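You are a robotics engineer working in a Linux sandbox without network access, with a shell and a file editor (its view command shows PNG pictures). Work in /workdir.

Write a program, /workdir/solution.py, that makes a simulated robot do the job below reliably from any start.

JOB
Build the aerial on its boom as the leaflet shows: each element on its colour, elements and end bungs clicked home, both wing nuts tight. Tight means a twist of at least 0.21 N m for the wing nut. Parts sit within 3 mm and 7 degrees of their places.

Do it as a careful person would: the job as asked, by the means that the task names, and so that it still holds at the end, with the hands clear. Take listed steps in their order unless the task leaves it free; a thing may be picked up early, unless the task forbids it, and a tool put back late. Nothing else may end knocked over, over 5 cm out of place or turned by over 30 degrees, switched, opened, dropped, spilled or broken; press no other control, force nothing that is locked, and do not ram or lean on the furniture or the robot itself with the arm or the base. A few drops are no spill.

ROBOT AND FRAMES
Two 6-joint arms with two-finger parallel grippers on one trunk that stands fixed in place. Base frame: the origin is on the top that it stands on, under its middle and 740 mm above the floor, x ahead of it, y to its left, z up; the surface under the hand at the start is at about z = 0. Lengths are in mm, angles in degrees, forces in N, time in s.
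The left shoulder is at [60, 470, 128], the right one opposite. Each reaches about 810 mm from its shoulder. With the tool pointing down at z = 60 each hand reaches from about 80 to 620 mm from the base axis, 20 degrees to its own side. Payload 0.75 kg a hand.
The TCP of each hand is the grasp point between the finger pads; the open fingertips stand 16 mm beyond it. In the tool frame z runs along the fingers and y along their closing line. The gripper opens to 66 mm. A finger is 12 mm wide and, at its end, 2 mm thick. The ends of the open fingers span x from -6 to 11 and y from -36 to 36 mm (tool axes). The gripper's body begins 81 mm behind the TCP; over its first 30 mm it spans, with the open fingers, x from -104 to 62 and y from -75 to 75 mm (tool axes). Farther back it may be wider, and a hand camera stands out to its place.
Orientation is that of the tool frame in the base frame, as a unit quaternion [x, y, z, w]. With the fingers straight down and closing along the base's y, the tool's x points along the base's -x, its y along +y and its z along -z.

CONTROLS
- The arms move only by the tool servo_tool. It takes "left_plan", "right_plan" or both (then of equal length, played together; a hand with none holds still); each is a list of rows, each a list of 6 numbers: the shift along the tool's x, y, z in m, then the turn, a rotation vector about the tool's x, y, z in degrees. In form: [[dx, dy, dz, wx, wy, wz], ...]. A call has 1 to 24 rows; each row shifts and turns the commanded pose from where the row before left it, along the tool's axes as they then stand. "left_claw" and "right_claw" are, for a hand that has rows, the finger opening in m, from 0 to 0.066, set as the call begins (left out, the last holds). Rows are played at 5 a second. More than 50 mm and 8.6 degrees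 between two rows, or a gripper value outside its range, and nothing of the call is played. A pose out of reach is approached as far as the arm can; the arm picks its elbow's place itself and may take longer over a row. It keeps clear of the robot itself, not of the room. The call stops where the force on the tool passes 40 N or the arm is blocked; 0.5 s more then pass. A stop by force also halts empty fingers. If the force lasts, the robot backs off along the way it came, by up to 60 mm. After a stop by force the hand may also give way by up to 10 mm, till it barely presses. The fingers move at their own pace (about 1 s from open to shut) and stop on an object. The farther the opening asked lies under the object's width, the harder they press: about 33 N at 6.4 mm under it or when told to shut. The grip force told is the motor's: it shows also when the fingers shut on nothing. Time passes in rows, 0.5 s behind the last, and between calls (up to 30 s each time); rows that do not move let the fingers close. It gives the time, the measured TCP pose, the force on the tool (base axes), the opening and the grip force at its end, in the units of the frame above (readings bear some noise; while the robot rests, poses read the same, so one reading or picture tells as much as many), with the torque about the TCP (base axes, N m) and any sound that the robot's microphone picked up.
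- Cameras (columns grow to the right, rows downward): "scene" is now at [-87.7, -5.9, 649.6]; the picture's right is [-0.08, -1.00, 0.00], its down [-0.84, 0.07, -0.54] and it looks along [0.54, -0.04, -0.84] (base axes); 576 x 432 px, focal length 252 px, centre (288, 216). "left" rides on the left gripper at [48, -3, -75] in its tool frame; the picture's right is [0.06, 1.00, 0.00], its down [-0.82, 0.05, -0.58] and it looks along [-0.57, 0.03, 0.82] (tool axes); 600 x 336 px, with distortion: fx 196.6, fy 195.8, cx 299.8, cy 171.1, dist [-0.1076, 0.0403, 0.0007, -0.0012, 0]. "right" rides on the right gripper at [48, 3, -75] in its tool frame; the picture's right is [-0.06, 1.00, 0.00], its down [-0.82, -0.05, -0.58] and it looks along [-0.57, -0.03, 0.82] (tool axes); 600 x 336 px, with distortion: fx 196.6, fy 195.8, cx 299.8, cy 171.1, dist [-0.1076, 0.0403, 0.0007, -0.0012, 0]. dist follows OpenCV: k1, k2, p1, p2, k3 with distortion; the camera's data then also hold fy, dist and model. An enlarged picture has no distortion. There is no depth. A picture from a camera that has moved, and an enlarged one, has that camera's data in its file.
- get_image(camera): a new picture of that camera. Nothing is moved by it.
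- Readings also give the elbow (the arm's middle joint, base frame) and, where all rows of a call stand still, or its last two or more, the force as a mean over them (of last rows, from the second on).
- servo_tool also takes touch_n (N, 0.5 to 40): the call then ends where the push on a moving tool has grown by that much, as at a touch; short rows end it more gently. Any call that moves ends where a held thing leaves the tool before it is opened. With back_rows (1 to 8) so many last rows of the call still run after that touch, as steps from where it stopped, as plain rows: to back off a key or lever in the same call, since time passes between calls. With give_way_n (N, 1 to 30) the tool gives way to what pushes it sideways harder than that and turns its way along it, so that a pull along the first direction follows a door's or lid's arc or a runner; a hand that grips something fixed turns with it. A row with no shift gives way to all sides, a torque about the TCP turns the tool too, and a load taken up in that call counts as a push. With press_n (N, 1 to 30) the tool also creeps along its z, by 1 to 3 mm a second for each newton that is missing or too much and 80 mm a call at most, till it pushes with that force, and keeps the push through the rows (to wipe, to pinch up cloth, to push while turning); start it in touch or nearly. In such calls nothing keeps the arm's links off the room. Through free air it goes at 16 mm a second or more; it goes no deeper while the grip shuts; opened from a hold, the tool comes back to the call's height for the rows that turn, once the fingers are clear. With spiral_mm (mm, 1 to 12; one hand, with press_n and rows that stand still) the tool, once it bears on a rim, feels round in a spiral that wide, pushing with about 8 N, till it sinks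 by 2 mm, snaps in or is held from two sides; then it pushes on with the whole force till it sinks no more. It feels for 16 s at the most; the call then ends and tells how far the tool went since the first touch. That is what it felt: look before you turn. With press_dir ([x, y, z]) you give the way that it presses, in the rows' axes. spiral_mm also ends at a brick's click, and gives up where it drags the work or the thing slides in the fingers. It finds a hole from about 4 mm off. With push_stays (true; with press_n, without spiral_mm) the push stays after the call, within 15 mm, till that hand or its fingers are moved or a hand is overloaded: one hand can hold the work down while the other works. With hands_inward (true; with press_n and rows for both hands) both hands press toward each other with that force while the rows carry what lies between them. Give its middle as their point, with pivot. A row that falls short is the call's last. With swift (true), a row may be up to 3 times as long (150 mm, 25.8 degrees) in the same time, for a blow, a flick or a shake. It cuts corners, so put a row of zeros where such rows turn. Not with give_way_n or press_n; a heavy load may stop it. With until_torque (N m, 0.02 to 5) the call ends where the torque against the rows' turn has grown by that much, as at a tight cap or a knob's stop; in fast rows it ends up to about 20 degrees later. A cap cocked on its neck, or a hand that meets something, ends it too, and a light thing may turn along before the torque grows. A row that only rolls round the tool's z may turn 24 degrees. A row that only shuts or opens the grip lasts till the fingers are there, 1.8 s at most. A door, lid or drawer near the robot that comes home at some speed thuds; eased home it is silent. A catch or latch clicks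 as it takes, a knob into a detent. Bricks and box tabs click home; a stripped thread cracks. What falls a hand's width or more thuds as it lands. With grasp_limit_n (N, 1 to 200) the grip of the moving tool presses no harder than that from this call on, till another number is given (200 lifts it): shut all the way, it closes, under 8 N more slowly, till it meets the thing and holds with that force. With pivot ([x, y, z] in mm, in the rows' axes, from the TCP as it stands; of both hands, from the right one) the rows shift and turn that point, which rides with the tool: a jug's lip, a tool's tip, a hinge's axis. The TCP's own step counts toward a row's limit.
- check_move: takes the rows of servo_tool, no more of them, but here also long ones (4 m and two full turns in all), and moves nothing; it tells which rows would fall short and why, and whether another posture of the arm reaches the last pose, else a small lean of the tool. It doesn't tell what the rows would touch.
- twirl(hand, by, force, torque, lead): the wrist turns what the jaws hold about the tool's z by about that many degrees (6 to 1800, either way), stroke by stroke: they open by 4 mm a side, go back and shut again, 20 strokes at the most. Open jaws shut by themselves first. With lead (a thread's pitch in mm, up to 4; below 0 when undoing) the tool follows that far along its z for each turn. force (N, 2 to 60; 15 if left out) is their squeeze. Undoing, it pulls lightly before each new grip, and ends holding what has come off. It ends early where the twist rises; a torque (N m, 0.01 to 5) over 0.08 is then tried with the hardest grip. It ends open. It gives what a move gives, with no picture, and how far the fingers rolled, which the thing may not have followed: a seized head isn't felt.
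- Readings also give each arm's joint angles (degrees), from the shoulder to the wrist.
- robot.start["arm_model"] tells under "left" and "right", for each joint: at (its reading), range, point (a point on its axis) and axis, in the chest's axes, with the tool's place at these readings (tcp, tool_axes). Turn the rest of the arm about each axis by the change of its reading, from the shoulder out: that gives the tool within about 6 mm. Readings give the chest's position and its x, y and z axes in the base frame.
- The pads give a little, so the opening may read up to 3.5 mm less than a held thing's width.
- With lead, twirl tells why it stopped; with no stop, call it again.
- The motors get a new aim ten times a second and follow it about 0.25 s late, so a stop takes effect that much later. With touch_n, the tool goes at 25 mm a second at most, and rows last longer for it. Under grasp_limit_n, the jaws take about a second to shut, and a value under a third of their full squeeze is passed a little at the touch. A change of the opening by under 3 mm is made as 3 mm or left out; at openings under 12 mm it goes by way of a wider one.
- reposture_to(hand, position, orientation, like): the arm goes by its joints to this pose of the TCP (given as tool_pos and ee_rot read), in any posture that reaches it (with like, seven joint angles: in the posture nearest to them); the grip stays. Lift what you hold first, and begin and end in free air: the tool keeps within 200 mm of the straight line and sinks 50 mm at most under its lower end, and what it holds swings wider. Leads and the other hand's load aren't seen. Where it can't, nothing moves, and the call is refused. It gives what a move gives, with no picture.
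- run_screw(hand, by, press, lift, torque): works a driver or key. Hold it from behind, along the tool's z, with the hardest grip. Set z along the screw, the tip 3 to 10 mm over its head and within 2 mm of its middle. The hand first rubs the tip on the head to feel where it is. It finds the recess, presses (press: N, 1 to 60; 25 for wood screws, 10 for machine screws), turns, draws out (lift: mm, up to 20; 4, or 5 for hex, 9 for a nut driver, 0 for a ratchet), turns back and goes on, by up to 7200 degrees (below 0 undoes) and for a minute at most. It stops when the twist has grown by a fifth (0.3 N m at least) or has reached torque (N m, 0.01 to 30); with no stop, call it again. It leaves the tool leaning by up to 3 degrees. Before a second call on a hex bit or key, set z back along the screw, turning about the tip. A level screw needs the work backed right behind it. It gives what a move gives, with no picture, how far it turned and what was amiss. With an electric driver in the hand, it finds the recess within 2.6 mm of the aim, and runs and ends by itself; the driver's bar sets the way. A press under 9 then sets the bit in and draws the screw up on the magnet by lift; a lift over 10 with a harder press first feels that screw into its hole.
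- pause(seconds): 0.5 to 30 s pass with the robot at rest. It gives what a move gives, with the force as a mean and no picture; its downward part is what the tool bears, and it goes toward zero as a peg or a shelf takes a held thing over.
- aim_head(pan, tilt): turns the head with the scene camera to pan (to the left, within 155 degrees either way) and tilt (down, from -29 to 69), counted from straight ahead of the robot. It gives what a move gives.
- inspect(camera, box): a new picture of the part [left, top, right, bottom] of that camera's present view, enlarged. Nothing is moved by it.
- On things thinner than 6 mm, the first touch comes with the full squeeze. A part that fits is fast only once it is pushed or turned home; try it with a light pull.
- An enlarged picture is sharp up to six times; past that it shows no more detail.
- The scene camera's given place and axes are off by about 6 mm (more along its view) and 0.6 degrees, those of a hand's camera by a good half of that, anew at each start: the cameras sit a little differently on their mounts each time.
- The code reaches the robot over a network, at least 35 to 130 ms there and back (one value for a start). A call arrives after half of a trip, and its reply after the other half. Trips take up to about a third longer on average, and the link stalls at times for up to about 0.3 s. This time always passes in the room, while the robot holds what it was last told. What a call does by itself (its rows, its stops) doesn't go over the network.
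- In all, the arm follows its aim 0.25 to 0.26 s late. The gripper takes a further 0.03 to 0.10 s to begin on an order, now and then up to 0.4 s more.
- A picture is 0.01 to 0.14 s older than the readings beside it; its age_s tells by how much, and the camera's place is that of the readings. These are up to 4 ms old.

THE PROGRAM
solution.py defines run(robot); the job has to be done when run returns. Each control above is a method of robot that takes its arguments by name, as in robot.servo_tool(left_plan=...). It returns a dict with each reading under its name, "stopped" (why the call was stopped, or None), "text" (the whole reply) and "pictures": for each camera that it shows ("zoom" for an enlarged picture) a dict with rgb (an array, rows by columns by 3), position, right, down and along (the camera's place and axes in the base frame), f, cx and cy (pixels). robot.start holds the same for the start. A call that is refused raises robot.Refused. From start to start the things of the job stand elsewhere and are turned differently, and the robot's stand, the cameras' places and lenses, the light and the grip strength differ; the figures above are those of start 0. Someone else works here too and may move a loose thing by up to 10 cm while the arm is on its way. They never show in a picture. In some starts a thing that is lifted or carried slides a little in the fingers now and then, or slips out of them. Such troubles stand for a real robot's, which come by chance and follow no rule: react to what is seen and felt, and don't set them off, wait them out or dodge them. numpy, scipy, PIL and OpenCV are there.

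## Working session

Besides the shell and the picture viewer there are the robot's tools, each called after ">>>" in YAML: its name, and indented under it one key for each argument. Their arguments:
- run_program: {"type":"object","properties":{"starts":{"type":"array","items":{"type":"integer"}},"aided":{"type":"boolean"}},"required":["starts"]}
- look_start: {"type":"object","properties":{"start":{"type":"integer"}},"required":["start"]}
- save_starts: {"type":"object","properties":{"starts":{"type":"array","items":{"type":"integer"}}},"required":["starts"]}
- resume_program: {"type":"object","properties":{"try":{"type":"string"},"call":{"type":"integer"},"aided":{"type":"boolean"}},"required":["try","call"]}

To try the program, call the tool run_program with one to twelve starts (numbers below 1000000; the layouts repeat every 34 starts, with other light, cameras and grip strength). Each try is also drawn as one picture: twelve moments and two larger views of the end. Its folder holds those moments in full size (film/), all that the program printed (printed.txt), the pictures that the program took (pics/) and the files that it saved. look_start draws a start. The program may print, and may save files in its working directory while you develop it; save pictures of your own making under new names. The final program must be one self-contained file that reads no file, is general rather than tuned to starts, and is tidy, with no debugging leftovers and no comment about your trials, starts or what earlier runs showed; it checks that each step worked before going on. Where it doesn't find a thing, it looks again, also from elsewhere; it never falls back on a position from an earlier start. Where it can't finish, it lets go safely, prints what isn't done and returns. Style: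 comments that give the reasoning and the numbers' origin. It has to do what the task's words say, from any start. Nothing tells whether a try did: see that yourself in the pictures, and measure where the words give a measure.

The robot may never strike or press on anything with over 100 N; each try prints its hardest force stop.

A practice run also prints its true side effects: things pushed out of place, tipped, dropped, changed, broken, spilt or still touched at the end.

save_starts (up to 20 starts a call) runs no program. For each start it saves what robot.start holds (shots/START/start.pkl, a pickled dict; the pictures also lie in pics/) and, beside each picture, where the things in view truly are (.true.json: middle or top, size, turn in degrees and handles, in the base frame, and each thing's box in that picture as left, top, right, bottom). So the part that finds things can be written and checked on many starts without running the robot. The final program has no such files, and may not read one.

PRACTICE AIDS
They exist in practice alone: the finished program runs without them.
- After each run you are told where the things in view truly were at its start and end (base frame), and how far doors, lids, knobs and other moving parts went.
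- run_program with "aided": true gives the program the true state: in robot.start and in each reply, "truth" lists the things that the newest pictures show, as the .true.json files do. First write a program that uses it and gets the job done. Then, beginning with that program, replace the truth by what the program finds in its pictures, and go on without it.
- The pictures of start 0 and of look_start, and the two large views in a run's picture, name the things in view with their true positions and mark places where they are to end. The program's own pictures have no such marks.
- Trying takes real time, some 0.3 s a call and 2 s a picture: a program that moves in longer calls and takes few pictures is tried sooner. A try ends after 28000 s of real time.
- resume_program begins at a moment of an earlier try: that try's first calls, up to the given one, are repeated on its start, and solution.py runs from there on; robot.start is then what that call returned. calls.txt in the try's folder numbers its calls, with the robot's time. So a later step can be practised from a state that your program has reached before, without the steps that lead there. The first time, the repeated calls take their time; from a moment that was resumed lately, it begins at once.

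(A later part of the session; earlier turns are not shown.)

```bash
cd /workdir && cat src/60_plan.py src/65_survey.py
```

```text
# ---------------------------------------------------------------------------------------------
# Planning: keeping clear of things, and the chain of holds that brings a part to its place
# ---------------------------------------------------------------------------------------------

LOOK_BACK = 45.0        # a part is looked at from this far back along the fingers
PLAY = 14.0             # the fingers open this much wider than what they take

# The robot's own feet and the post of its head, from the scene picture.
ROBOT_FEET = Shape([(rod((0, 0, 0), (0, 0, 30), 48), "black"),
                    (rod((0, 0, 0), (-60, 0, 400), 28), "black")]
                   + [(solid, "black") for y in (470, -470) for solid in (
                       rod((60, y, 0), (60, y, 10), 103), rod((60, y, 0), (60, y, 150), 68),
                       box((-150, 60), (y - 60, y + 60), (0, 80)))])
FEET_CLOUD = ROBOT_FEET.cloud(8.0)


def headroom(tool, opening):
    """How far a hand has to be raised from this pose to stay 1 mm above the table."""
    return max(0.0, 1.0 - carry(tool, hand_shape(round(opening)).corners)[:, 2].min())


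class Obstacles:
    """The surfaces of some things and of the robot's feet, from a height up, as points."""

    def __init__(self, things, above=-99.0):
        clouds = [carry(thing.pose, thing.kind.cloud) for thing in things if thing.pose is not None]
        points = np.vstack(clouds + [FEET_CLOUD])
        points = points[points[:, 2] > above]
        self.points, self.tree = points[np.argsort(points[:, 1])], cKDTree(points)

    def room(self, shape, pose, enough):
        """How far a shape is from the nearest of them, as far as `enough`."""
        corners = carry(pose, shape.corners)
        low, high = corners.min(0) - enough, corners.max(0) + enough
        near = self.points[slice(*np.searchsorted(self.points[:, 1], (low[1], high[1])))]
        near = carry(inv(pose), near[((near > low) & (near < high)).all(1)])
        near = near[((near > shape.low - enough) & (near < shape.high + enough)).all(1)]
        return shape.distance(near).min(initial=enough)

    def clear(self, shape, pose, margin, floor=0.0):
        """Whether a shape keeps `margin` from all of them, and stays over the height `floor`."""
        return (carry(pose, shape.corners)[:, 2].min() >= floor
                and self.room(shape, pose, margin + 0.1) >= margin)

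    def arm_clear(self, arm, tool, opening, margin, floor=0.0, strict=True):
        """The same for a hand and its forearm, which is taken as 45 mm in radius."""
        joints = arm.joints_for(tool)
        if strict and leeway(joints) < 0:
            return False
        if not self.clear(hand_shape(round(opening)), tool, margin, floor):
            return False
        elbow = carry(arm.shoulder @ turn(z=joints[0]) @ turn(y=joints[1]), UPPER_ARM)
        wrist = carry(tool, (0, 0, -WRIST_TO_TCP))
        return self.tree.query(np.linspace(wrist, elbow, 8)[:6])[0].min() > 45 + margin

    def can_take(self, arm, tool, hold, margin):
        """Whether the open hand can come in along its fingers to this pose, and rise from it
        without passing the wrist's singularity."""
        rise = np.array([raised(tool @ shift(z=-back), height)
                         for back in (0, LOOK_BACK) for height in (20, 45, 70)])
        if (arm.joints_for(rise)[:, 4] < JOINT_LOW[4] - 3).any():
            return False
        return all(self.arm_clear(arm, tool @ shift(z=-back), hold.width + PLAY, margin, -3.0)
                   for back in (0, 15, 30, LOOK_BACK))

    def ways_out(self, part, lifting=True):
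        """The ways to lift a part, the shortest first: straight up, or first sideways from under
        the boom. Without `lifting` they end on the table, 30 mm clear of everything."""
        def room(motion):
            return self.room(part.shape, motion @ part.pose, 31)

        def step(x=0.0, y=0.0, z=0.0, yaw=0.0):
            return np.array([x, y, z, 0, 0, yaw])

        # Raised by 8 mm, a rod that lay on the cradle's rail is midway between it and the boom.
        low = max((8, 4), key=lambda z: min(room(shift(z=z)), 3)) if lifting else 2
        margin = min(2, room(shift(z=low)) - 0.5)
        asides = [step(*carry(turn(z=angle), reach * X)[:2], low, yaw) for reach in range(0, 181, 20)
                  for angle in range(0, 360 if reach else 1, 20) for yaw in (0, 30, -30, 60, -60)]
        for aside in sorted(asides, key=lambda step: np.linalg.norm(step * (1, 1, 0, 0, 0, 3))):
            moved = aside[:2].any() or aside[5]
            rise = motions(part, aside, aside + step(z=60 - low)) if lifting else []
            if (all(room(motion) >= (5 if moved else margin) for motion in rise)
                    and (lifting or room(motions(part, aside, aside)[0]) > 30)):
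                slide = motions(part, step(z=low), aside)
                if all(room(motion) >= margin for motion in slide):
                    yield [shift(z=low)] + slide + rise

    def way_out(self, arm, tool, opening, ways):
        """The first of these ways on which the arm is clear too, or None."""
        return next((way for way in ways if all(self.arm_clear(arm, motion @ tool, opening, 1, -9)
                                                for motion in way[::-1])), None)


def motions(part, start, end):
    """The motions, 8 mm or 4 degrees apart, between two steps of a part about its middle."""
    middle = shift(*part.middle)
    count = int(max(np.linalg.norm((end - start)[:3]) / 8, abs(end - start)[5] / 4)) + 1
    return [nudge(middle, step) @ inv(middle) for step in np.linspace(start, end, count + 1)[1:]]


Move = collections.namedtuple("Move", "arm hold taken put")


class Route:
    """Finds the next move of a part: the arm, the hold, the part's pose as that hold sees it,
    and where on the table to put it down again (None if it can be mounted straight away).

    For a part that is put aside, `later` also has what will be in the way when its turn comes."""

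    def __init__(self, arms, part, obstacles, margin, later=None):
        self.part, self.obstacles, self.margin, self.later = part, obstacles, margin, later
        self.grips = list(itertools.product(arms, part.kind.holds))
        self.around, self.ways = later or obstacles, itertools.islice(obstacles.ways_out(part), 40)
        self.places, self.known = None, {}

    def lay_out(self, goal, rests):
        """Places to put the part down, well inside the table's edges, the handiest first."""
        grid = np.array(list(itertools.product(range(110, 501, 30), range(-500, 401, 30), [10.0])))
        room = self.around.tree.query(grid)[0]
        cost = (np.linalg.norm(grid - self.part.middle, axis=1)
                + 0.5 * np.linalg.norm(grid - goal[:3, 3], axis=1) - 4 * np.minimum(room, 90))
        turned = np.array([turn(z=yaw) @ rest for yaw in range(0, 360, 30) for rest in rests])
        spots = [shift(*grid[k, :2]) for k in np.argsort(cost) if room[k] > 35]
        self.places, self.known = (np.array(spots)[:, None] @ turned).reshape(-1, 4, 4), {}

    def reach(self, number):
        """For each place, and each way round of the part, whether this grip is handy there."""
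        if number not in self.known:
            arm, hold = self.grips[number]
            tools = self.places[:, None] @ (np.array(self.part.kind.alike) @ hold.tool)
            handy = tools[..., 2, 2] < -0.6
            handy[handy] = leeway(arm.joints_for(tools[handy])) > 10
            self.known[number] = handy
        return self.known[number]

    def pose_for(self, number, k):
        """The part's pose at place k as this grip sees it; None if something is in the way."""
        arm, hold = self.grips[number]
        for way in np.flatnonzero(self.reach(number)[k]):
            pose = self.places[k] @ self.part.kind.alike[way]
            if self.around.can_take(arm, pose @ hold.tool, hold, self.margin + 4):
                return pose
            self.reach(number)[k, way] = False
        return None

    def meeting(self, number, onward):
        """Where this grip can put the part down for one of the grips `onward` to take it."""
        shape = self.part.shape
        # A tall part has to leave room for what is carried past it, too.
        margin = 45 if shape.high[2] > 40 and self.later else 15
        either = np.any([self.reach(other).any(1) for other in onward], 0)
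        for k in np.flatnonzero(self.reach(number).any(1) & either)[:600]:
            if all(self.around.clear(shape, raised(self.places[k], z), margin, -1)
                   for z in (0, 20, 40)):
                pose = self.pose_for(number, k)
                if pose is not None and any(self.pose_for(o, k) is not None for o in onward):
                    return pose
        return None

    def takings(self):
        """The grips that can take the part where it lies, the least strained first. One that has
        failed twice is passed over."""
        found = []
        for (number, (arm, hold)), way in itertools.product(enumerate(self.grips),
                                                           self.part.kind.alike):
            tool = self.part.pose @ way @ hold.tool
            lift = headroom(tool, hold.width + PLAY)
            if (tool[2, 2] < -0.6 and lift < 2.5 and self.part.tries[arm, id(hold)] < 2
                    and self.obstacles.can_take(arm, raised(tool, lift), hold, self.margin)):
                ease = min(leeway(arm.joints_for(tool)), 25) - 100 * (hold.use == "free") - 20 * lift
                found.append((-ease, number, self.part.pose @ way))
        return [taking[1:] for taking in sorted(found, key=lambda taking: taking[0])]

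    def liftable(self, number, pose):
        arm, hold = self.grips[number]
        self.ways, ways = itertools.tee(self.ways)
        return self.obstacles.way_out(arm, pose @ hold.tool, hold.width, ways) is not None

    def next_move(self, goal, can_mount):
        """Searches back from the grips that can mount the part, one putting-down at a time."""
        takings = self.takings()
        drags = [taking for taking in takings if self.grips[taking[0]][1].use == "drag"]
        takings = [taking for taking in takings if self.grips[taking[0]][1].use != "drag"]
        onward = [number for number, (arm, hold) in enumerate(self.grips)
                  if hold.use == "mount" and can_mount(arm, inv(hold.tool))]
        for number, pose in takings:
            if number in onward and not self.later and self.liftable(number, pose):
                return Move(*self.grips[number], pose, None)
        self.lay_out(goal, self.part.kind.rests[:2])
        reached = set(onward)
        while takings and onward:
            for number, pose in takings:
                put = self.meeting(number, onward)
                if put is not None and self.liftable(number, pose):
                    return Move(*self.grips[number], pose, put)
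            onward = [number for number, (_, hold) in enumerate(self.grips)
                      if hold.use in ("mount", "move") and number not in reached
                      and self.meeting(number, onward) is not None]
            reached.update(onward)
        for number, pose in drags if reached and not takings and self.margin < 3 else ():
            arm, hold = self.grips[number]
            way = self.obstacles.way_out(arm, pose @ hold.tool, hold.width,
                                         self.obstacles.ways_out(self.part, lifting=False))
            if way is not None:
                return Move(arm, hold, pose, way[-1] @ pose)
        return None

    def place_for_held(self, arm):
        """Where the held part can be laid on a face, or else just be lowered as it hangs."""
        kind, held = self.part.kind, len(self.grips)
        onward = [number for number, (_, hold) in enumerate(self.grips)
                  if hold.use in ("mount", "move")]
        self.grips.append((arm, Hold(inv(arm.grip), arm.width, "move")))
        self.lay_out(self.part.pose, kind.rests[:2])
        place = self.meeting(held, onward)
        if place is None:
            hanging = kind.on_table(DOWN @ arm.grip)
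            lift = headroom(hanging @ inv(arm.grip), arm.width + PLAY)
            self.lay_out(self.part.pose, [raised(hanging, lift)])
            place = self.meeting(held, [held])
        return place


# ---------------------------------------------------------------------------------------------
# Searching: patches of colour tell where a part may be, its edges whether and how it lies there
# ---------------------------------------------------------------------------------------------

# log(red / green) and log(blue / green), less those of the table. Taken so, they stay within
# 0.1 whatever the light and the camera, except that glare takes them up to 40% toward grey.
HUES = {"table": (0, 0), "grey": (-0.15, 0.17), "yellow": (0.03, -0.85), "orange": (0.39, -0.47),
        "red": (0.87, 0.08), "green": (-0.8, -0.34), "blue": (-0.52, 0.73)}
HUE_OF = {"brass": "yellow", "steel": "grey", "white": "grey", "black": "grey"}
# What the arms can reach of the table, in patches that each make a picture of 1 mm a pixel.
PATCHES = [box(xs, ys, (0, 20)) for xs in ((-40, 310), (270, 700))
           for ys in ((-740, -300), (-340, 120), (80, 540))]
TABLE_GRID = np.array(list(itertools.product(range(0, 701, 10), range(-620, 461, 10), [0.0])))


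def paint_masks(view):
    """For each paint, which pixels have it."""
    logs = np.log(cv2.GaussianBlur(view.rgb.astype(np.float32), (0, 0), 1) + 8)
    tones = np.dstack([logs[..., 0] - logs[..., 1], logs[..., 2] - logs[..., 1], logs.mean(2)])
    columns, rows = view.project(TABLE_GRID[view.shows(TABLE_GRID)]).astype(int).T
    tones -= np.median(tones[rows, columns], 0)
    hues = np.array(list(HUES.values()), np.float32)
    paled = np.vstack([hues[:2], 0.7 * hues[2:] + 0.3 * hues[1]])
    nearest = np.argmin([((tones[..., :2] - hue) ** 2).sum(2) for hue in (*hues, *paled)], 0)
    masks = {hue: nearest % len(hues) == k for k, hue in enumerate(HUES)}
    masks.update({paint: masks[hue] for paint, hue in HUE_OF.items()})
    masks.update(white=masks["grey"] & (tones[..., 2] > 0.1),
                 black=masks["grey"] & (tones[..., 2] < -0.4))
    return {paint: mask.astype(np.float32) for paint, mask in masks.items()}


def patches_of(views, paint, height=10.0):
    """Places where a paint fills most of a square of 11 mm amid the table, the fullest first."""
    found = []
    for view in views:
        view.masks = view.masks or paint_masks(view)
        side = max(3, round(11 * view.scale(view.on_plane(view.size / 2, height))))
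        full = cv2.GaussianBlur(cv2.blur(view.masks[paint], (side, side)), (0, 0), side / 3)
        amid = cv2.blur(view.masks["table"], (7 * side, 7 * side)) > 0.25
        peak = full >= cv2.dilate(full, np.ones((2 * side, 2 * side)))
        rows, columns = np.nonzero(peak & amid & (full > 0.35))
        points = view.on_plane(np.column_stack([columns, rows]), height)
        shown = view.shows(points, border=side)
        found += zip(full[rows, columns][shown], points[shown])
    kept = []
    for _, point in sorted(found, key=lambda patch: -patch[0]):
        within = any(((point > patch.min(0)) & (point < patch.max(0)))[:2].all() for patch in PATCHES)
        if within and all(np.linalg.norm(point - other) > 14 for other in kept):
            kept.append(point)
    return kept


def painted_share(views, part, pose):
    """How much of the part's main solid, were it at this pose, has the hue it should have.

    None if less than half of it would be in sight."""
    points, paint, samples = carry(pose, part.kind.core), part.shape.paints[0], []
    for view in views:
        view.masks = view.masks or paint_masks(view)
        columns, rows = view.project(points[view.shows(points)]).astype(int).T
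        samples.append(view.masks[HUE_OF.get(paint, paint)][rows, columns])
    samples = max(samples, key=len)
    return samples.mean() if len(samples) > len(points) / 2 else None


def recognise(view, part, point, reach=5):
    """Tries a part in every way it can rest, with its main solid where a patch was seen."""
    kind, guesses = part.kind, []
    step = np.clip(np.degrees(7 / kind.shape.radius), 4, 15)      # 7 mm at its ends
    for rest in kind.rests:
        span = 360 / (len(kind.alike) if abs(rest[2, 2]) > 0.9 else 1)
        for yaw in np.arange(0, span, step):
            pose = turn(z=yaw) @ rest
            body = carry(pose, kind.core.mean(0))
            at = view.on_plane(view.project(point), body[2])
            guesses.append(shift(*at - body) @ pose)
    reach += 0.4 * np.ptp(kind.core, axis=0).max()
    fit = locate([view], part.shape, guesses, reach, kind.resting_spread, keep=8, restarts=0)
    # With its turn known, a second look sorts out the near ties between parallel edges.
    again = locate([view], part.shape, [laid_flat(fit.pose, kind)], 14, kind.resting_spread,
                   restarts=2 * (fit.support > 0.25))
    return best([fit, again])


def laid_flat(pose, kind=None):
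    """The nearest pose that rests on the table."""
    rests = [np.eye(4)] if kind is None else [r @ way for r in kind.rests for way in kind.alike]
    rest = max(rests, key=lambda rest: rest[2, :3] @ pose[2, :3])
    about = pose[:3, :3] @ rest[:3, :3].T
    flat = turn(z=np.degrees(np.arctan2(about[1, 0] - about[0, 1], about[0, 0] + about[1, 1]))) @ rest
    middle = np.zeros(3) if kind is None else kind.shape.middle
    return shift(*(carry(pose, middle) - carry(flat, middle))[:2]) @ flat


class Head:
    """The scene camera. `error` is how it sits on its mount, which the boom shows."""

    def __init__(self, robot):
        self.robot, self.error, self.lens = robot, np.eye(4), None

    def aim(self, pan, tilt):
        self.robot.aim_head(pan=pan, tilt=tilt)
        self.lens = self.robot.get_image(camera="scene")["pictures"]["scene"]

    def picture_of(self, points):
        box = framing(self.lens, View(self.lens).frame @ self.error, points)
        view = View(self.robot.inspect(camera="scene", box=box)["pictures"]["zoom"])
        view.frame = view.frame @ self.error
        view.blockers = [(ROBOT_FEET, np.eye(4), 0.0)]
        return view


def find_boom(head, views, stand):
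    """The pose of the boom in its cradle, found by the row of its bands."""
    colours = ("red", "yellow", "green", "blue")
    rows = []
    for points in itertools.product(*(patches_of(views, c, 41.0)[:5] for c in colours)):
        run = points[-1] - points[0]
        pose = shift(*points[0][:2]) @ turn(z=np.degrees(np.arctan2(run[1], run[0])))
        pose = pose @ shift(-BANDS["red"])
        misses = carry(pose, [(BANDS[c], 0, 41) for c in colours]) - points
        rows.append((np.linalg.norm(misses, axis=1).max(), pose))
    miss, pose = min(rows, key=lambda row: row[0], default=(np.inf, None))
    if miss > 15:
        return None
    view = head.picture_of(carry(pose, box(540, 120, (0, 90))))
    # The boom lies anywhere on the table; the camera is off by 6 mm and 0.6 degrees.
    lever = leverage(carry(pose, stand.middle) - view.eye)
    spread = (lever @ np.diag(np.square((6, 6, 8, .6, .6, .6))) @ lever.T
              + np.diag(np.square((10, 10, 0, 0, 0, 3))))
    guesses = [pose @ shift(70) @ turn(z=yaw) @ shift(-70) for yaw in np.arange(-4, 4.1, 1)]
    fit = locate([view], stand, guesses, 10, spread)
    debug_view(view, [(stand, fit.pose)], 'stand %.2f' % fit.support); print('stand', fit.support, gap(laid_flat(fit.pose), fit.pose)) #DBG
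    if fit.support < 0.35:
        return None
    correction = inv(view.frame) @ laid_flat(fit.pose) @ inv(fit.pose) @ view.frame
    head.error = head.error @ correction
    for other in views:
        other.frame = other.frame @ correction
    return laid_flat(fit.pose)


def find_leaflet(head, leaflet):
    """The leaflet is where its front would be white all along its foot, with table round that."""
    view = head.picture_of(box((380, 760), (-450, 350), (0, 280)))
    masks = paint_masks(view)
    poses = np.array([shift(x, y) @ turn(z=yaw) for x in range(440, 761, 10)
                      for y in range(-400, 301, 14) for yaw in range(-30, 31, 3)])
    score = 0
    for paint, inset in (("white", 12), ("table", -12)):
        rim = [(y, inset) for y in range(-195, 196, 30)]
        rim += [(s * (210 - inset), z) for s in SIDES for z in range(15, 76, 15)]
        rim = np.array([(96 * (z / 265 - 1), y, z, 1) for y, z in rim])
        pixels = view.project((poses[:, :3] @ rim.T).transpose(0, 2, 1))
        columns, rows = np.clip(pixels, 0, view.size - 1).astype(int).T
        score = score + cv2.GaussianBlur(masks[paint], (0, 0), 3)[rows, columns].mean(0) / 2
    pose = poses[np.argmax(score)]
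    fit = refine([view], leaflet.shape, pose, pose, (8, 8, 1, .2, .2, 2), (12, 6, 3))
    debug_view(view, [(leaflet.shape, fit.pose)], 'leaflet %.2f' % fit.support); print('leaflet', round(score.max(), 2), round(fit.support, 2), fit.pose[:2, 3], gap(pose, fit.pose)) #DBG
    return laid_flat(fit.pose) if score.max() > 0.7 else None


def search(camera, views, wanted, others):
    """Looks for the `wanted` parts among the patches that `others` don't account for."""
    known = [(thing.shape, thing.pose) for thing in others if thing.pose is not None]
    found = []

    def accounted_for(point):
        return any(shape.hides(carry(inv(pose), [point]), carry(inv(pose), views[0].eye), 4.0)[0]
                   for shape, pose in known)

    def on_table(point, radius):
        """Whether there is table all round; the clutter beyond its edge has shapes of any kind."""
        round_it = ring(point * (1, 1, 0), UP, radius, 32)
        round_it = round_it[[not accounted_for(other) for other in round_it]]
        view = max(views, key=lambda view: view.shows(round_it).sum())
        columns, rows = view.project(round_it[view.shows(round_it)]).astype(int).T
        return view.masks["table"][rows, columns].sum() >= 0.6 * len(rows)

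    # A bit of a large part can look like a small one, and a bung like a wing nut.
    for part in sorted(wanted, key=lambda part: ("nut" in part.name, -part.shape.radius)):
        likeliest, top_score = None, 0.36       # true fits score over 0.45, chance ones under 0.3
        points = patches_of(views, part.shape.paints[0])
        if part.last_seen is not None:          # what is moved or dropped doesn't go far
            points.sort(key=lambda point: np.linalg.norm(point - part.last_seen))
        for point in points:
            if (accounted_for(point) or part.shape.radius < 40 and not on_table(point, 36)
                    or any(np.linalg.norm(point - other) < 20 for other in part.mirages)):
                continue
            size = 2 * min(part.shape.radius + 15, 110)
            view = camera.picture_of(point + box(size, size, (-10, part.shape.high[2])))
            view.blockers += [(shape, pose, 1.5) for shape, pose in known]
            fit = recognise(view, part, point)
            score = fit.support * (painted_share([view], part, fit.pose) or 0)
            debug_view(view, [(part.shape, fit.pose)], '%s %.2f %.2f' % (part.name, fit.support, score)); print('  search', part.name, point[:2].round(), round(fit.support, 2), round(score, 2)) #DBG
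            if score > top_score:
                likeliest, top_score = fit.pose, score
            if score > 0.55:
                break
        if likeliest is not None:
            part.pose = laid_flat(likeliest, part.kind)
            pixel = views[0].project(carry(likeliest, part.shape.middle))
            part.pose = shift(*views[0].on_plane(pixel, part.middle[2]) - part.middle) @ part.pose
            known.append((part.shape, likeliest))
            found.append(part)
    return found
```

```bash
cd /workdir && cat src/70_bench.py
```

```text
# ---------------------------------------------------------------------------------------------
# The bench: what lies where, and how a hand looks at, takes and carries it
# ---------------------------------------------------------------------------------------------

SEEN = 0.38             # a hand's pictures bear out over 0.45 of a part's edges where it is


def leverage(offset):
    """Turns a small step of a body at one point into its step at a point `offset` from there."""
    lever = np.eye(6)
    lever[:3, 3:] = -np.radians(np.cross(np.eye(3), offset))
    return lever


def local_spread(pose, deviations):
    """Six deviations along and about a pose's own axes, as a covariance in base axes."""
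    axes = np.kron(np.eye(2), pose[:3, :3])
    return axes @ np.diag(np.square(deviations)) @ axes.T


def locate_held(view, part, pose):
    """The fingers centre and square a part, but it may slide or swing between them, and a wing
    nut may rock and spin too. The wider search is made only if the narrower one leaves doubt."""
    tips, rock = view.tool @ shift(*FINGERTIPS - 5 * Z), max(1.5, part.kind.roll / 2)
    spread = local_spread(view.tool, (3, 1, 3, rock, 4, rock))
    fit = refine([view], part.shape, pose, pose, spread, (20, 10, 5, 3))
    slight = [angle * Y for angle in (0, 6, -6, 12, -12, 20, -20)]
    wide = [angle * Y for angle in range(-80, 81, 10)]
    if part.kind.roll:
        slight += [12 * X, -12 * X] + [angle * Z for angle in (12, -12, 24, -24)]
        wide += itertools.product((-12, 0, 12), (-20, 0, 20), (-45, -30, -15, 15, 30, 45))
    for swings, reach in ((slight, 9), (wide, 22)):
        other = locate([view], part.shape, [tips @ turn(*swing) @ inv(tips) @ pose
                                            for swing in swings], (1.5, reach), spread, keep=6)
        if beats(other, fit, 0.05 + apart(pose, other.pose)[1] / 300):
            fit = other
        distance, angle = apart(pose, fit.pose)
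        if fit.support > 0.6 and distance < 3 and angle < 4:
            break
    return fit


class Bench:
    def __init__(self, robot):
        self.robot, self.things = robot, all_things()
        self.arms, self.head = [Arm(robot, side) for side in ("left", "right")], Head(robot)
        self.parts = [thing for thing in self.things.values() if thing.home]
        self.boom, self.cradle = self.things["boom"], self.things["cradle"]
        self.stand = joined([(self.boom.shape, np.eye(4)), (self.cradle.shape, np.eye(4))])

    def obstacles(self, *but, **options):
        but += tuple(arm.held for arm in self.arms)
        return Obstacles([thing for thing in self.things.values() if thing not in but], **options)

    def other(self, arm):
        return self.arms[arm is self.arms[0]]

    # --- moving about ---

    def way_to(self, arm, goal, margins=(18, 10, 4), opening=0):
        """Joint angles that go up, over and down to `goal`, no higher than they must: what slips
        then falls less. Near the leaflet, the turning is done nearer to the robot."""
        obstacles, start = self.obstacles(), arm.pose
        opening = max(arm.opening, opening)

        def over(pose, height):
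            """The pose at a height, drawn toward the shoulder if it is out of reach there."""
            inward = (arm.shoulder - pose)[:3, 3] * (1, 1, 0)
            for share in np.arange(0, 0.3, 0.02):
                via = raised(shift(*share * inward) @ pose, max(0, height - pose[2, 3]))
                if leeway(arm.joints_for(via)) > -2:
                    break
            return via

        def free(path, margin):
            if leeway(np.array(path)).min() < -4:
                return False
            halfway = [(a + b) / 2 for a, b in zip(path, path[1:])]
            for tool in map(arm.pose_at, path + halfway):
                if not (obstacles.arm_clear(arm, tool, opening, margin, margin, strict=False)
                        and (arm.held is None
                             or obstacles.clear(arm.held.shape, tool @ arm.grip, margin, margin))):
                    return False
            return True

        for margin, back, height in itertools.product(margins, (0, 70, 140), range(60, 341, 35)):
            stops = [over(pose, height) for pose in (start, shift(-back) @ start,
                                                     shift(-back) @ goal, goal)]
            ends = arm.joints_for(np.array(stops))
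            if np.isfinite(ends).all():
                across = [ends[0]] + [joints for a, b in zip(ends, ends[1:]) if (a != b).any()
                                      for joints in arm.sweep(a, b)]
                rise, fall = arm.line(start, stops[0]), arm.line(stops[-1], goal)
                if free(across, margin) and free(rise[1:] + [ends[0]], 0.5) and free(fall, 0.5):
                    return rise + across[1:] + fall
        return None

    def travel(self, arm, goal, **options):
        path = self.way_to(arm, goal, opening=options.get("opening", 0))
        if path is None:
            raise Trouble("no clear way for the %s hand" % arm.side)
        arm.run_path(path, **options)

    def park(self, arm):
        """Out of the other arm's way and of the scene camera's view."""
        parked = shift(250, 470 * arm.sign, 300) @ DOWN
        if apart(arm.pose, parked)[0] > 40:
            self.travel(arm, parked)

    def call_on(self, arm):
        self.park(self.other(arm))
        arm.note(self.robot.pause(seconds=0.5))

    # --- looking with a hand ---

    def hide_behind(self, view, arm, *but):
        """Tells a view what may stand in front of the things it is to find."""
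        view.blockers = [(Shape(finger_solids(arm.opening)), view.tool, 1.5)]
        for thing in self.things.values():
            pose = view.tool @ arm.grip if thing is arm.held else thing.pose
            if thing not in but and pose is not None:
                distance = thing.shape.distance(carry(inv(pose), [view.eye, view.tool[:3, 3]]))
                if distance.min() < 150:
                    view.blockers.append((thing.shape, pose, 1.5 if thing.seat is None else 0.5))

    def calibrate(self, arm):
        """Finds the arm's errors from views of the boom, which stays the frame of reference.

        One wrist joint is usually off by 3 to 5 degrees and the shoulder by up to 10 mm; once
        these are known, the readings hold to about 1 mm and 0.3 degrees."""
        stiffness = np.diag(1 / np.square([1, 1, 1, 3, 3, 3, 9, 9, 4, .4, .4, .1, 1, 1, 1, .3, .3, .3]))
        stand = self.stand

        def rates(joints):
            pose = arm.pose_at(joints)
            return np.array([gap(pose, arm.pose_at(joints, arm.errors + 0.01 * step)) / 0.01
                             for step in np.eye(18)]).T

        def measure(view, search):
            """The tool's true pose as this view tells it, and the weight of that."""
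            view.tool = arm.pose_at(view.joints)
            view.frame = view.tool @ arm.mount
            self.hide_behind(view, arm, self.boom, self.cradle)
            about = shift(*view.tool[:3, 3])
            if search:
                fit = locate([view], stand, [about @ turn(z=yaw) @ inv(about) @ self.boom.pose
                                             for yaw in np.arange(-6, 6.1, 1.5)],
                             20, (10, 10, 10, 3, 3, 3))
            else:
                fit = refine([view], stand, self.boom.pose, self.boom.pose, (4, 4, 4, 1, 1, 1))
            if not search: debug_view(view, [(stand, fit.pose)], 'calib %.2f' % fit.support) #DBG
            lever = leverage(carry(fit.pose, stand.middle) - about[:3, 3])
            scatter = np.linalg.inv(lever.T @ fit.weight @ lever + 1e-6 * np.eye(6))
            weight = np.linalg.inv(scatter + np.diag([.4, .4, .4, .15, .15, .15]) ** 2)
            return view.joints, self.boom.pose @ inv(fit.pose) @ view.tool, weight * (fit.support > 0.4)

        def solve(sightings):
            for round_ in range(6):
                normal, pull = stiffness.copy(), -stiffness @ arm.errors
                for joints, tool, weight in sightings:
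                    miss, rate = gap(arm.pose_at(joints), tool), rates(joints)
                    weight = weight / (1 + (round_ > 0) * miss @ weight @ miss / 15)
                    normal += rate.T @ weight @ rate
                    pull += rate.T @ weight @ miss
                arm.errors = arm.errors + np.linalg.solve(normal, pull)

        self.call_on(arm)
        obstacles, stations = self.obstacles(), []
        for x, yaw, lean in itertools.product(range(-220, 221, 55), range(0, 360, 45), (0, 35, -35)):
            tool = self.boom.pose @ shift(x, 0, BOOM_TOP) @ turn(z=yaw) @ DOWN @ turn(y=lean)
            tool = tool @ shift(-15, 0, -85)
            joints = arm.joints_for(tool)
            if leeway(joints) > 8 and obstacles.arm_clear(arm, tool, 66, 25, 70):
                stations.append((tool, rates(joints) / np.array([[1, 1, 1, .3, .3, .3]]).T))
        known, views, sightings = stiffness.copy(), [], []
        for count in range(7):
            # Each next station is the one that tells most about what is still unknown.
            stations.sort(key=lambda s: -np.linalg.slogdet(known + s[1].T @ s[1])[1])
            for tool, rate in stations:
                path = self.way_to(arm, tool, margins=(22,))
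                if path is not None:
                    break
            else:
                raise Trouble("the %s hand can't get over the boom" % arm.side)
            known += rate.T @ rate
            arm.run_path(path)
            if count == 0:
                arm.calibrate_mount()
            views.append(arm.picture([130, 10, 470, 200]))
            sightings.append(measure(views[-1], True))
            solve(sightings)
        sightings = [measure(view, False) for view in views]
        solve(sightings)
        print('calib', arm.side, arm.errors, [gap(arm.pose_at(j), t).round(1) for j, t, w in sightings], [bool(w.any()) for j,t,w in sightings]) #DBG
        if sum(weight.any() for _, _, weight in sightings) < 4:
            raise Trouble("the %s hand can't make out the boom" % arm.side)

    def spot(self, arm, part, reach=12.0):
        """Finds a part on the table in this hand's picture and keeps its pose; False if it can't."""
        low, high = np.maximum(part.shape.low, -45), np.minimum(part.shape.high, 90)
        view = arm.picture_of(carry(part.pose, box(*zip(low - reach, high + reach))))
        self.hide_behind(view, arm, part)
        fit = locate([view], part.shape, [part.pose], reach, part.kind.resting_spread)
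        if fit.support < 0.6:
            other = recognise(view, part, carry(part.pose, part.kind.core.mean(0)), reach)
            fit = other if beats(other, fit, 0.2) else fit
        debug_view(view, [(part.shape, fit.pose)], 'spot %s %.2f' % (part.name, fit.support)); print('  spot', part.name, round(fit.support, 2), gap(part.pose, part.kind.nearest(fit.pose, part.pose))) #DBG
        if fit.support > SEEN:
            part.pose = part.kind.nearest(fit.pose, part.pose)
        return fit.support > SEEN

    def check_grip(self, arm):
        """Finds the held part in the fingers; False if it can't be made out."""
        part = arm.held
        if arm.empty:
            raise Trouble("the %s has slipped out" % part.name)
        view = arm.picture_of(carry(arm.pose, box(70, 70, (-25, 45))))
        self.hide_behind(view, arm, part)
        fit = locate_held(view, part, view.tool @ arm.grip)
        debug_view(view, [(part.shape, fit.pose)], 'grip %s %.2f' % (part.name, fit.support)); print('  grip', part.name, round(fit.support, 2), gap(arm.grip, inv(view.tool) @ fit.pose), arm.opening) #DBG
        if fit.support > SEEN:
            arm.grip = inv(view.tool) @ fit.pose
        return fit.support > SEEN

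    # --- taking and putting down ---

    def take(self, move, part):
        arm, hold = move.arm, move.hold
        part.pose, way = move.taken, hold.tool
        part.tries[arm, id(hold)] += 1
        self.call_on(arm)
        self.travel(arm, part.pose @ way @ shift(z=-LOOK_BACK), opening=hold.width + PLAY)
        for back in (20, 0):
            if not self.spot(arm, part, 18 if back else 4):
                part.lose(mirage=True)
                raise Trouble("the %s is not where it was" % part.name)
            moved, turned = apart(move.taken, part.pose)
            if moved > 25 or turned > 12 + part.kind.roll:
                raise Trouble("the %s lies otherwise than it seemed" % part.name)
            goal = raised(part.pose @ way, headroom(part.pose @ way, arm.opening)) @ shift(z=-back)
            arm.move(goal, 8.0)
            arm.settle(goal, 1.5 if back else 0.8, 3.0 if back else 1.0)
        arm.open_to(hold.width - 3 if hold.use == "drag" else 0)
        print('  closed', arm.opening, hold.width, gap(goal, arm.pose)) #DBG
        if not hold.width - 5 < arm.opening < hold.width + 3:
            arm.open_to(hold.width + PLAY)
            arm.move(arm.pose @ shift(z=-LOOK_BACK))
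            raise Trouble("the fingers missed the %s" % part.name)
        tool, obstacles = arm.pose, self.obstacles(part)
        arm.held, arm.grip, arm.width, part.mirages = part, inv(way), arm.opening, []
        ways = obstacles.ways_out(part, hold.use != "drag")
        way = obstacles.way_out(arm, tool, hold.width, itertools.islice(ways, 40))
        if way is None:
            self.let_go(arm)
            raise Trouble("the %s is hemmed in" % part.name)
        arm.run_path([arm.joints_for(motion @ tool) for motion in way])
        part.tries.clear()
        if hold.use == "drag":
            self.let_go(arm)
        else:
            self.check_grip(arm)

    def let_go(self, arm, back=LOOK_BACK):
        part, arm.held = arm.held, None
        part.pose = arm.pose @ arm.grip
        arm.open_to(arm.opening + 10)
        arm.move(arm.pose @ shift(z=-back), 10.0)

    def put_down(self, arm, place):
        part = arm.held
        self.travel(arm, raised(place, 45) @ inv(arm.grip))
        self.check_grip(arm)
        tool = place @ inv(arm.grip)
        tool = raised(tool, max(1.0, headroom(tool, arm.opening + 10)))
        arm.move(tool, 8.0)
        arm.settle(tool, 2.0, 1.2, strict=False)
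        self.let_go(arm)
        part.pose = place
        self.spot(arm, part)
```

```bash
cd /workdir && cat src/80_fit.py src/85_nuts.py
```

```text
# ---------------------------------------------------------------------------------------------
# Fitting the parts to the boom, which lies loose in its cradle and slides along it at 1 N
# ---------------------------------------------------------------------------------------------

# Places tried for a hole that has 0.8 mm of play on its stud, in three rounds.
PECKS = [[0 * Z, *ring(0 * Z, UP, 1.2, 6)], [0 * Z, *ring(0 * Z, UP, 1.6, 8)], ring(0 * Z, UP, 2.6, 12)]
PUSHES = (4, 10, 15, 20, 24, 27, 30)        # N; push fits go home at 5 to about 25


class Fitter(Bench):

    def slide_boom(self, way):
        self.boom.pose = self.boom.pose @ shift(x=way)
        for part in self.parts:
            if part.seat is not None:
                part.pose = self.boom.pose @ part.seat

    def see_boom(self, arm, point, reach=8, needed=True):
        """The boom's pose as this hand sees it round a point of it, true to 0.3 mm there.

        The mounted parts hide much of it, so they help to find it; but as some of them have
        play, the last fit is of the boom alone."""
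        guess = self.boom.pose
        view = arm.picture_of(carry(guess, point + box(70 + 2 * reach, 50, (-20, 10))))
        near = [part for part in self.parts
                if part.seat is not None and abs(part.seat[0, 3] - point[0]) < 120]

        def fit_from(shape, start, deviations, reaches):
            lever = leverage(guess[:3, :3] @ (shape.middle - point))
            spread = lever @ local_spread(guess, deviations) @ lever.T
            return refine([view], shape, start, start, spread, reaches)

        self.hide_behind(view, arm, self.boom, *near)
        aerial = joined([(self.boom.shape, np.eye(4))] + [(part.shape, part.seat) for part in near])
        fit = best(fit_from(aerial, guess @ shift(x, y), (3, 3, 1, .5, .4, .5), (12, 6, 3))
                   for x in range(-reach, reach + 1, 2) for y in (-1.5, 1.5))
        print('  aerial', round(fit.support, 2), carry(inv(guess) @ fit.pose, point) - point, gap(guess, fit.pose)[3:]) #DBG
        if fit.support < CHANCE:
            if needed:
                raise Trouble("the boom can't be made out")
            return guess
        view.blockers += [(part.shape, fit.pose @ part.seat, 0.5) for part in near]
        fit = fit_from(self.boom.shape, fit.pose, (.7, .7, .5, .3, .3, .3), (4, 3))
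        debug_view(view, [(self.boom.shape, fit.pose)], 'boom %.2f' % fit.support); print('  boom', round(fit.support, 2), carry(inv(guess) @ fit.pose, point) - point, gap(guess, fit.pose)[3:]) #DBG
        self.slide_boom((carry(inv(guess) @ fit.pose, point) - point)[0])
        return fit.pose

    def stations(self, part, seat, grip):
        """The tool's poses on the last of the way to a seat. A peg or stud is sighted from 32 mm
        to one side, where the part does not hide it and the camera looks nearly straight down."""
        tool = self.boom.pose @ seat @ inv(grip)
        if part.home.tip is None:
            inward = self.boom.pose[:3, :3] @ seat[:3, 2]
            return [shift(*-22 * inward + 6 * Z) @ tool, tool]
        over = raised(tool, part.home.tip + 9 - seat[2, 3])
        return [shift(*tool[:3, :2] @ (-32, 8) * (1, 1, 0)) @ over, over, tool]

    def seat_for(self, arm, part, grip, things):
        """The seat that this arm reaches most easily with this grip among `things`, or None."""
        things = [thing for thing in things if thing not in (part, self.boom, self.cradle)]
        tall = Obstacles(things, above=62)      # the fingers work over all that is lower
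        loose = Obstacles([thing for thing in things if thing.seat is None])
        width, easiest, most = abs(carry(grip, part.shape.solids[0])[:, 1]).max() * 2, None, 3
        for seat in part.home.seats:
            tools = self.stations(part, seat, grip)
            ease = min(leeway(arm.joints_for(np.array(tools))).min(), 30)
            if ease > most and tools[0][2, 2] < -0.85 and all(
                    tall.arm_clear(arm, tool, width + 10, 4) and loose.clear(part.shape, tool @ grip, 6)
                    for tool in tools):
                easiest, most = seat, ease
        if easiest is not None and part.home.tip is None:
            return easiest if self.boom_hold(self.other(arm), easiest[0, 3], things) else None
        return easiest

    def sight(self, arm, seat):
        """Carries the held part over its peg or stud; gives the seat's pose in the base frame."""
        part = arm.held
        place = self.see_boom(arm, np.array([seat[0, 3], 0, part.home.tip])) @ seat
        arm.move(raised(place, part.home.tip + 9 - seat[2, 3]) @ inv(arm.grip), 8.0)
        return place

    def approach(self, arm):
        """Brings the held part to the first station of a seat, and gives that seat. If the part
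        has swung in the fingers on the way, the seat and the station are chosen anew."""
        part = arm.held
        for _ in range(3):
            seat = self.seat_for(arm, part, arm.grip, self.things.values())
            if seat is None:
                break
            station = self.stations(part, seat, arm.grip)[0]
            distance, angle = apart(arm.pose, station)
            if distance < 45 and angle < 25:
                arm.move(station, 8.0)
            else:
                self.travel(arm, station)
            if not self.check_grip(arm):
                break
            if apart(station, self.stations(part, seat, arm.grip)[0])[1] < 6:
                return seat
        raise Trouble("the %s can't be mounted as it is held" % part.name)

    @staticmethod
    def short_of(arm, place):
        """How far the held part still has to go down."""
        return (arm.pose @ arm.grip)[2, 3] - place[2, 3]

    def clip_on(self, arm, seat, _):
        """An element's legs meet the boom 9 mm over its seat and its peg 4 mm over it."""
        place = self.sight(arm, seat)
        tool = place @ inv(arm.grip)
        arm.move(raised(tool, 12), 4.0)
        arm.settle(raised(tool, 12), 0.5, 1.2)
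        arm.move(tool, 2.0)
        for force in PUSHES:
            if arm.clicked or arm.reply["stopped"] or force > 4 and self.short_of(arm, place) > 7:
                break
            arm.push(tool, -force * Z)
            print('  push', force, gap(tool, arm.pose), arm.force, arm.clicked) #DBG
        ease(arm)
        arm.relieve()
        return arm.clicked

    def peck(self, arm, place, entry, offsets):
        """Lowers the held part from just over its stud's tip, which it meets `entry` above its
        place, till it has gone 4 mm past that. Gives the place at which it did, or None."""
        for tried in (shift(*offset) @ place for offset in offsets):
            tool = tried @ inv(arm.grip)
            arm.move(raised(tool, entry + 3), 4.0)
            arm.settle(raised(tool, entry + 3), 0.45, 1.2)
            arm.move(raised(tool, entry - 7), 2.0)
            print('  peck', (tried - place)[:2, 3], gap(tool, arm.pose), 'past entry', round(entry - gap(tool, arm.pose)[2], 1), arm.force) #DBG
            if self.short_of(arm, place) > entry - 4 and arm.force[2] < 10:
                arm.push(raised(tool, entry - 7), -3 * Z)       # only the joints may have stuck
                ease(arm)
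                print('   push', gap(tool, arm.pose), arm.force) #DBG
            if self.short_of(arm, place) < entry - 4:
                return tried
            arm.relieve()
        return None

    def slip_on(self, arm, seat, attempt):
        """Lowers a part over a stud, and presses it down with 4 N."""
        entry = arm.held.home.tip - arm.held.home.roof - seat[2, 3]
        place = self.peck(arm, self.sight(arm, seat), entry, PECKS[attempt])
        grip = arm.grip
        # The hand also sinks where the part has only given way in the fingers.
        if place is None or not self.check_grip(arm) or np.any(np.array(apart(grip, arm.grip)) > (3, 8)):
            return False
        # From here the stud guides the part, so the hand goes straight down from where it is.
        tool = place @ inv(grip)
        while self.short_of(arm, place) > 4 and arm.force[2] < 15:
            arm.move(raised(tool, max(0, self.short_of(arm, place) - 14)), 3.0)
            print('  down', gap(tool, arm.pose), arm.force) #DBG
        arm.relieve()
        arm.push(tool, -4 * Z)
        print('  push', gap(tool, arm.pose), arm.force) #DBG
        down = self.short_of(arm, place) < 3
        ease(arm)
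        return down

    def boom_hold(self, arm, busy, things):
        """A hold on the boom from above, well away from the other hand's work at x = `busy`."""
        obstacles = Obstacles([thing for thing in things if thing not in (self.boom, self.cradle)])
        choice = [hold for x in (120, 150, 95, 30, 0, 180, -30)
                  for hold in holds((-np.sign(busy) * x, 0, 33), Y, -Z, 15, leans=(15, -15))]
        for hold in sorted(choice, key=lambda hold: hold.use == "free"):
            tool = self.boom.pose @ hold.tool
            if leeway(arm.joints_for(tool)) > 8 and obstacles.can_take(arm, tool, hold, 6):
                return hold
        return None

    def hold_boom(self, arm, busy):
        hold = self.boom_hold(arm, busy, [thing for thing in self.things.values()
                                          if thing is not self.other(arm).held])
        if hold is None:
            raise Trouble("the %s hand can't get at the boom" % arm.side)
        self.travel(arm, self.boom.pose @ hold.tool @ shift(z=-30), opening=15 + PLAY)
        tool = self.see_boom(arm, carry(hold.tool, FINGERTIPS) + 12 * Z) @ hold.tool
        arm.move(tool, 8.0)
        arm.settle(tool, 0.5, 1.5)
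        arm.open_to(0)
        if not 10 < arm.opening < 18:
            raise Trouble("the %s hand missed the boom" % arm.side)

    def plug_in(self, arm, seat, _):
        """The helper holds the boom against the push. The spigot is 10 mm long."""
        helper, inward = self.other(arm), self.boom.pose[:3, :3] @ seat[:3, 2]
        end = np.array([np.sign(seat[0, 3]) * BOOM_END, 0, BOOM_AXIS])
        self.hold_boom(helper, end[0])
        arm.note(helper.reply)
        for back in (20, 13):
            tool = self.see_boom(arm, end, 8 if back > 15 else 0) @ seat @ inv(arm.grip)
            arm.move(shift(*-back * inward) @ tool, 4.0)
            arm.settle(shift(*-back * inward) @ tool, 0.5, 0.6)
        arm.move(shift(*-5 * inward) @ tool, 1.5)
        print('  in', gap(tool, arm.pose)) #DBG
        helper.note(arm.reply)
        brace = helper.pose
        for force in PUSHES:
            entered = (gap(arm.pose, tool) + gap(brace, helper.pose))[:3] @ inward < 8.5
            if arm.clicked or arm.reply["stopped"] or force > 15 and not entered:
                break
            strain({arm: arm.aim_for(tool, force * inward),
                    helper: helper.aim_for(brace, -force * inward - 2 * Z)})
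            print('  push', force, gap(tool, arm.pose), gap(brace, helper.pose), arm.force, helper.force, arm.clicked) #DBG
        ease(arm, helper)
        arm.relieve()
        helper.note(arm.reply)
        self.slide_boom(gap(brace, helper.pose)[:3] @ self.boom.pose[:3, 0])
        if not arm.clicked:
            arm.move(shift(*-20 * inward) @ tool, 4.0)
        helper.open_to(15 + PLAY)
        helper.move(helper.pose @ shift(z=-LOOK_BACK), 10.0)
        arm.note(helper.reply)
        return arm.clicked

    def mount(self, arm):
        part = arm.held
        fitting = (self.plug_in if part.home.tip is None else
                   self.clip_on if "element" in part.name else self.slip_on)
        arm.clicked = False
        for attempt in range(len(PECKS)):
            seat = self.approach(arm)
            if fitting(arm, seat, attempt):
                self.let_go(arm, 30)
                return self.check_seat(arm, part, seat)
            self.lift_off(arm)
        raise Trouble("the %s does not go home" % part.name)

    def lift_off(self, arm):
        """Draws the held part straight up off any peg or stud."""
        arm.relieve()
        part, pose = arm.held, inv(self.boom.pose) @ arm.pose @ arm.grip
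        if part.home.tip is not None and abs(pose[1, 3]) < 30 and pose[2, 3] < part.home.tip + 5:
            arm.move(raised(arm.pose, part.home.tip + 10 - pose[2, 3]), 4.0)

    def check_seat(self, arm, part, seat):
        """Sees the part and the boom from the same place, so that the arm's errors drop out.

        What has clicked is home, and a wing nut sits askew till it is turned. Depth is what the
        camera tells worst, and no part can sit too low, so only a part that sits high is off."""
        part.seat = seat
        self.slide_boom(0)
        point = np.array([np.clip(seat[0, 3], -BOOM_END, BOOM_END), 0, BOOM_TOP])
        for _ in range(2):
            place = self.see_boom(arm, point, 4, needed=False) @ seat
            if arm.clicked or "nut" in part.name:
                return
            view = arm.picture_of(carry(place, box(80, 80, (-5, 25))))
            self.hide_behind(view, arm, part)
            fit = locate([view], part.shape, [place], 8, (3, 3, 3, 2, 2, 4))
            debug_view(view, [(part.shape, fit.pose)], 'seat %.2f' % fit.support); print('  seat', part.name, round(fit.support, 2), gap(place, fit.pose)) #DBG
            miss = gap(place, fit.pose)
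            if (fit.support > SEEN and np.hypot(*miss[:2]) < 3 and -8 < miss[2] < 3
                    and np.linalg.norm(miss[3:]) < 7):
                return
            arm.move(arm.pose @ shift(z=-30), 10.0)
        part.lose()
        if fit.support > SEEN:
            self.take_back(arm, part, fit.pose)
        raise Trouble("the %s is not in its place" % part.name)

    def take_back(self, arm, part, pose):
        """Takes a part again, in the grip that has just let it go."""
        tool = pose @ inv(arm.grip)
        arm.move(tool, 6.0)
        arm.settle(tool, 0.8, 1.0)
        arm.open_to(0)
        arm.held, part.pose = part, pose


# ---------------------------------------------------------------------------------------------
# Wing nuts: the fingertips, one each side of the boss, push the wings round like a fork
# ---------------------------------------------------------------------------------------------

FORK = 19.0             # the opening: 2.7 mm clear of the boss on each side
STROKE = 160.0          # the wrist rolls from this far one way to as far the other
# The twist grows by 0.009 N m a degree once the nut is down. The reading holds 0.03 N m of the
# wrist's friction and 0.04 of noise, so twice the 0.21 that is asked leaves no doubt.
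SNUG, TIGHT = 0.12, 0.42


class Fork:
    """A hand that rolls about the axis of its last joint, round a nut on its stud. The other
    joints stay at rest meanwhile, so their friction holds the hand in place.

    Beside the reflector's upright there is no room for that unless the hand leans away."""

    def __init__(self, arm, nut, lean):
        self.arm, self.nut, self.axis = arm, nut, turn(*lean) @ DOWN
        # The lowest corner of a fingertip, 13.6 mm out, stays 2.5 mm over the nut's foot.
        self.depth = 11 - 2.5 - 13.6 * np.sin(np.radians(np.linalg.norm(lean))) - FINGERTIPS[2]
        self.axis = self.axis @ turn(z=-arm.joints_for(self.pose(0))[5])

    def pose(self, roll, back=0.0):
        """`roll` is the wrist's angle. The hand's axis crosses the nut's at the wings' middle."""
        return (shift(*carry(self.nut.pose, 11 * Z)) @ self.axis @ turn(z=roll)
                @ shift(z=self.depth - back) @ nudge(np.eye(4), self.arm.errors[12:]))

    def fits(self, obstacles):
        return all(obstacles.arm_clear(self.arm, self.pose(roll, back), FORK + 5, 2)
                   for roll in np.linspace(-STROKE, STROKE, 17) for back in (0, 25))

    def entry(self):
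        """The first roll at which the fingers come down between the wings."""
        wings = (inv(self.pose(0)) @ self.nut.pose)[:2, 0]
        return (np.degrees(np.arctan2(wings[1], wings[0])) + STROKE) % 180 - STROKE

    def roll_to(self, end, step, **options):
        """Gives why it was stopped, if it was."""
        angle = end - self.arm.joints[5]
        count = int(abs(angle) / step) + 1
        stopped = self.arm.play([STILL[:5] + [float(angle / count)]] * count + [STILL], **options)
        if stopped and "force" in stopped:
            raise Trouble(stopped)
        return stopped or ""

    def twist(self):
        reply = self.arm.note(self.arm.robot.pause(seconds=0.5))
        return abs(self.arm.pose[:3, 2] @ reply[self.arm.side + "_torque"])

    def squeeze_tight(self):
        """A loose fork rides up over the wings at 0.3 N m; shut on the boss it does not. The
        middle of the fingers goes on the nut's axis now, so that both wings bear alike."""
        arm = self.arm
        arm.open_to(0)
        while arm.joints[5] < STROKE:
            before = arm.joints[5]
            arm.move(self.pose(before + 6) @ shift(-FINGERTIPS[0]), 2.0)
            print('   twist', arm.joints[5].round(), round(self.twist(), 2), arm.opening, arm.force, gap(self.pose(arm.joints[5]) @ shift(-2.3), arm.pose)) #DBG
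            if self.twist() > TIGHT and self.twist() > TIGHT - 0.03:
                return True
            if arm.joints[5] < before + 1:
                break
        return False

    def withdraw(self):
        """Comes off the wings first, lest they lift the boom by their friction."""
        self.roll_to(self.arm.joints[5] - 20, 10.0)
        self.arm.move(self.pose(self.arm.joints[5], 25), 8.0)


class Screwer(Fitter):

    def fork_for(self, nut):
        """The most upright fork that has room, by the nearer arm if it can."""
        obstacles = self.obstacles(nut, self.boom, above=nut.pose[2, 3] + 4)
        arms = sorted(self.arms, key=lambda arm: apart(arm.shoulder, nut.pose)[0])
        for lean, arm, bearing in itertools.product((0, 12, 16, 20, 25), arms, (0, 30, -30, 180)):
            about = (self.boom.pose @ turn(z=bearing))[:3, 1]
            fork = Fork(arm, nut, -lean * about)
            if np.isfinite(fork.axis).all() and fork.fits(obstacles):
                print('  fork', arm.side, lean, bearing) #DBG
                return fork
        raise Trouble("no hand has room to turn the %s" % nut.name)

    def see_nut(self, arm, nut):
        """A nut on its stud shows how its wings stand, and where the boom has slid to."""
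        for _ in range(2):
            view = arm.picture_of(carry(nut.pose, box(56, 56, (-5, 25))))
            self.hide_behind(view, arm, nut, self.boom)
            fit = locate([view], nut.shape, [nut.pose @ turn(z=yaw) for yaw in range(0, 180, 12)], 8,
                         (3, 3, 2, 0.5, 0.5, 8), keep=6)
            debug_view(view, [(nut.shape, fit.pose)], 'nut %.2f' % fit.support); print('  nut %.2f' % fit.support, carry(inv(self.boom.pose), fit.pose[:3, 3]), 'yaw %.0f' % np.degrees(np.arctan2(fit.pose[1, 0], fit.pose[0, 0]))) #DBG
            if fit.support > SEEN:
                self.slide_boom((inv(self.boom.pose) @ fit.pose)[0, 3] - nut.seat[0, 3])
                nut.pose = fit.pose
                return
            arm.move(arm.pose @ shift(z=-20), 8.0)
        nut.lose()
        raise Trouble("the %s is not on its stud" % nut.name)

    def tighten(self, nut):
        """Half a turn a stroke; a nut has about six turns to go."""
        fork = self.fork_for(nut)
        arm = fork.arm
        self.call_on(arm)
        self.travel(arm, fork.pose(0, 45), opening=FORK + 4)
        arm.move(fork.pose(0, 25), 8.0)
        for _ in range(26):
            self.see_nut(arm, nut)
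            entry = fork.entry()
            fork.roll_to(entry, 23.0, opening=FORK)
            for back in (18, 0):
                arm.move(fork.pose(entry, back), 6.0)
                arm.settle(fork.pose(entry, back), 1.0, 1.2 + back / 10)
            snug = "torque" in fork.roll_to(STROKE, 8.0, until_torque=SNUG)
            print('  stroke', round(entry), arm.joints[5].round(), snug, gap(fork.pose(arm.joints[5]), arm.pose)) #DBG
            tight = snug and fork.squeeze_tight()
            if snug:
                arm.open_to(FORK + 4)
            fork.withdraw()
            if tight:
                return self.see_nut(arm, nut)
        raise Trouble("the %s does not come tight" % nut.name)
```

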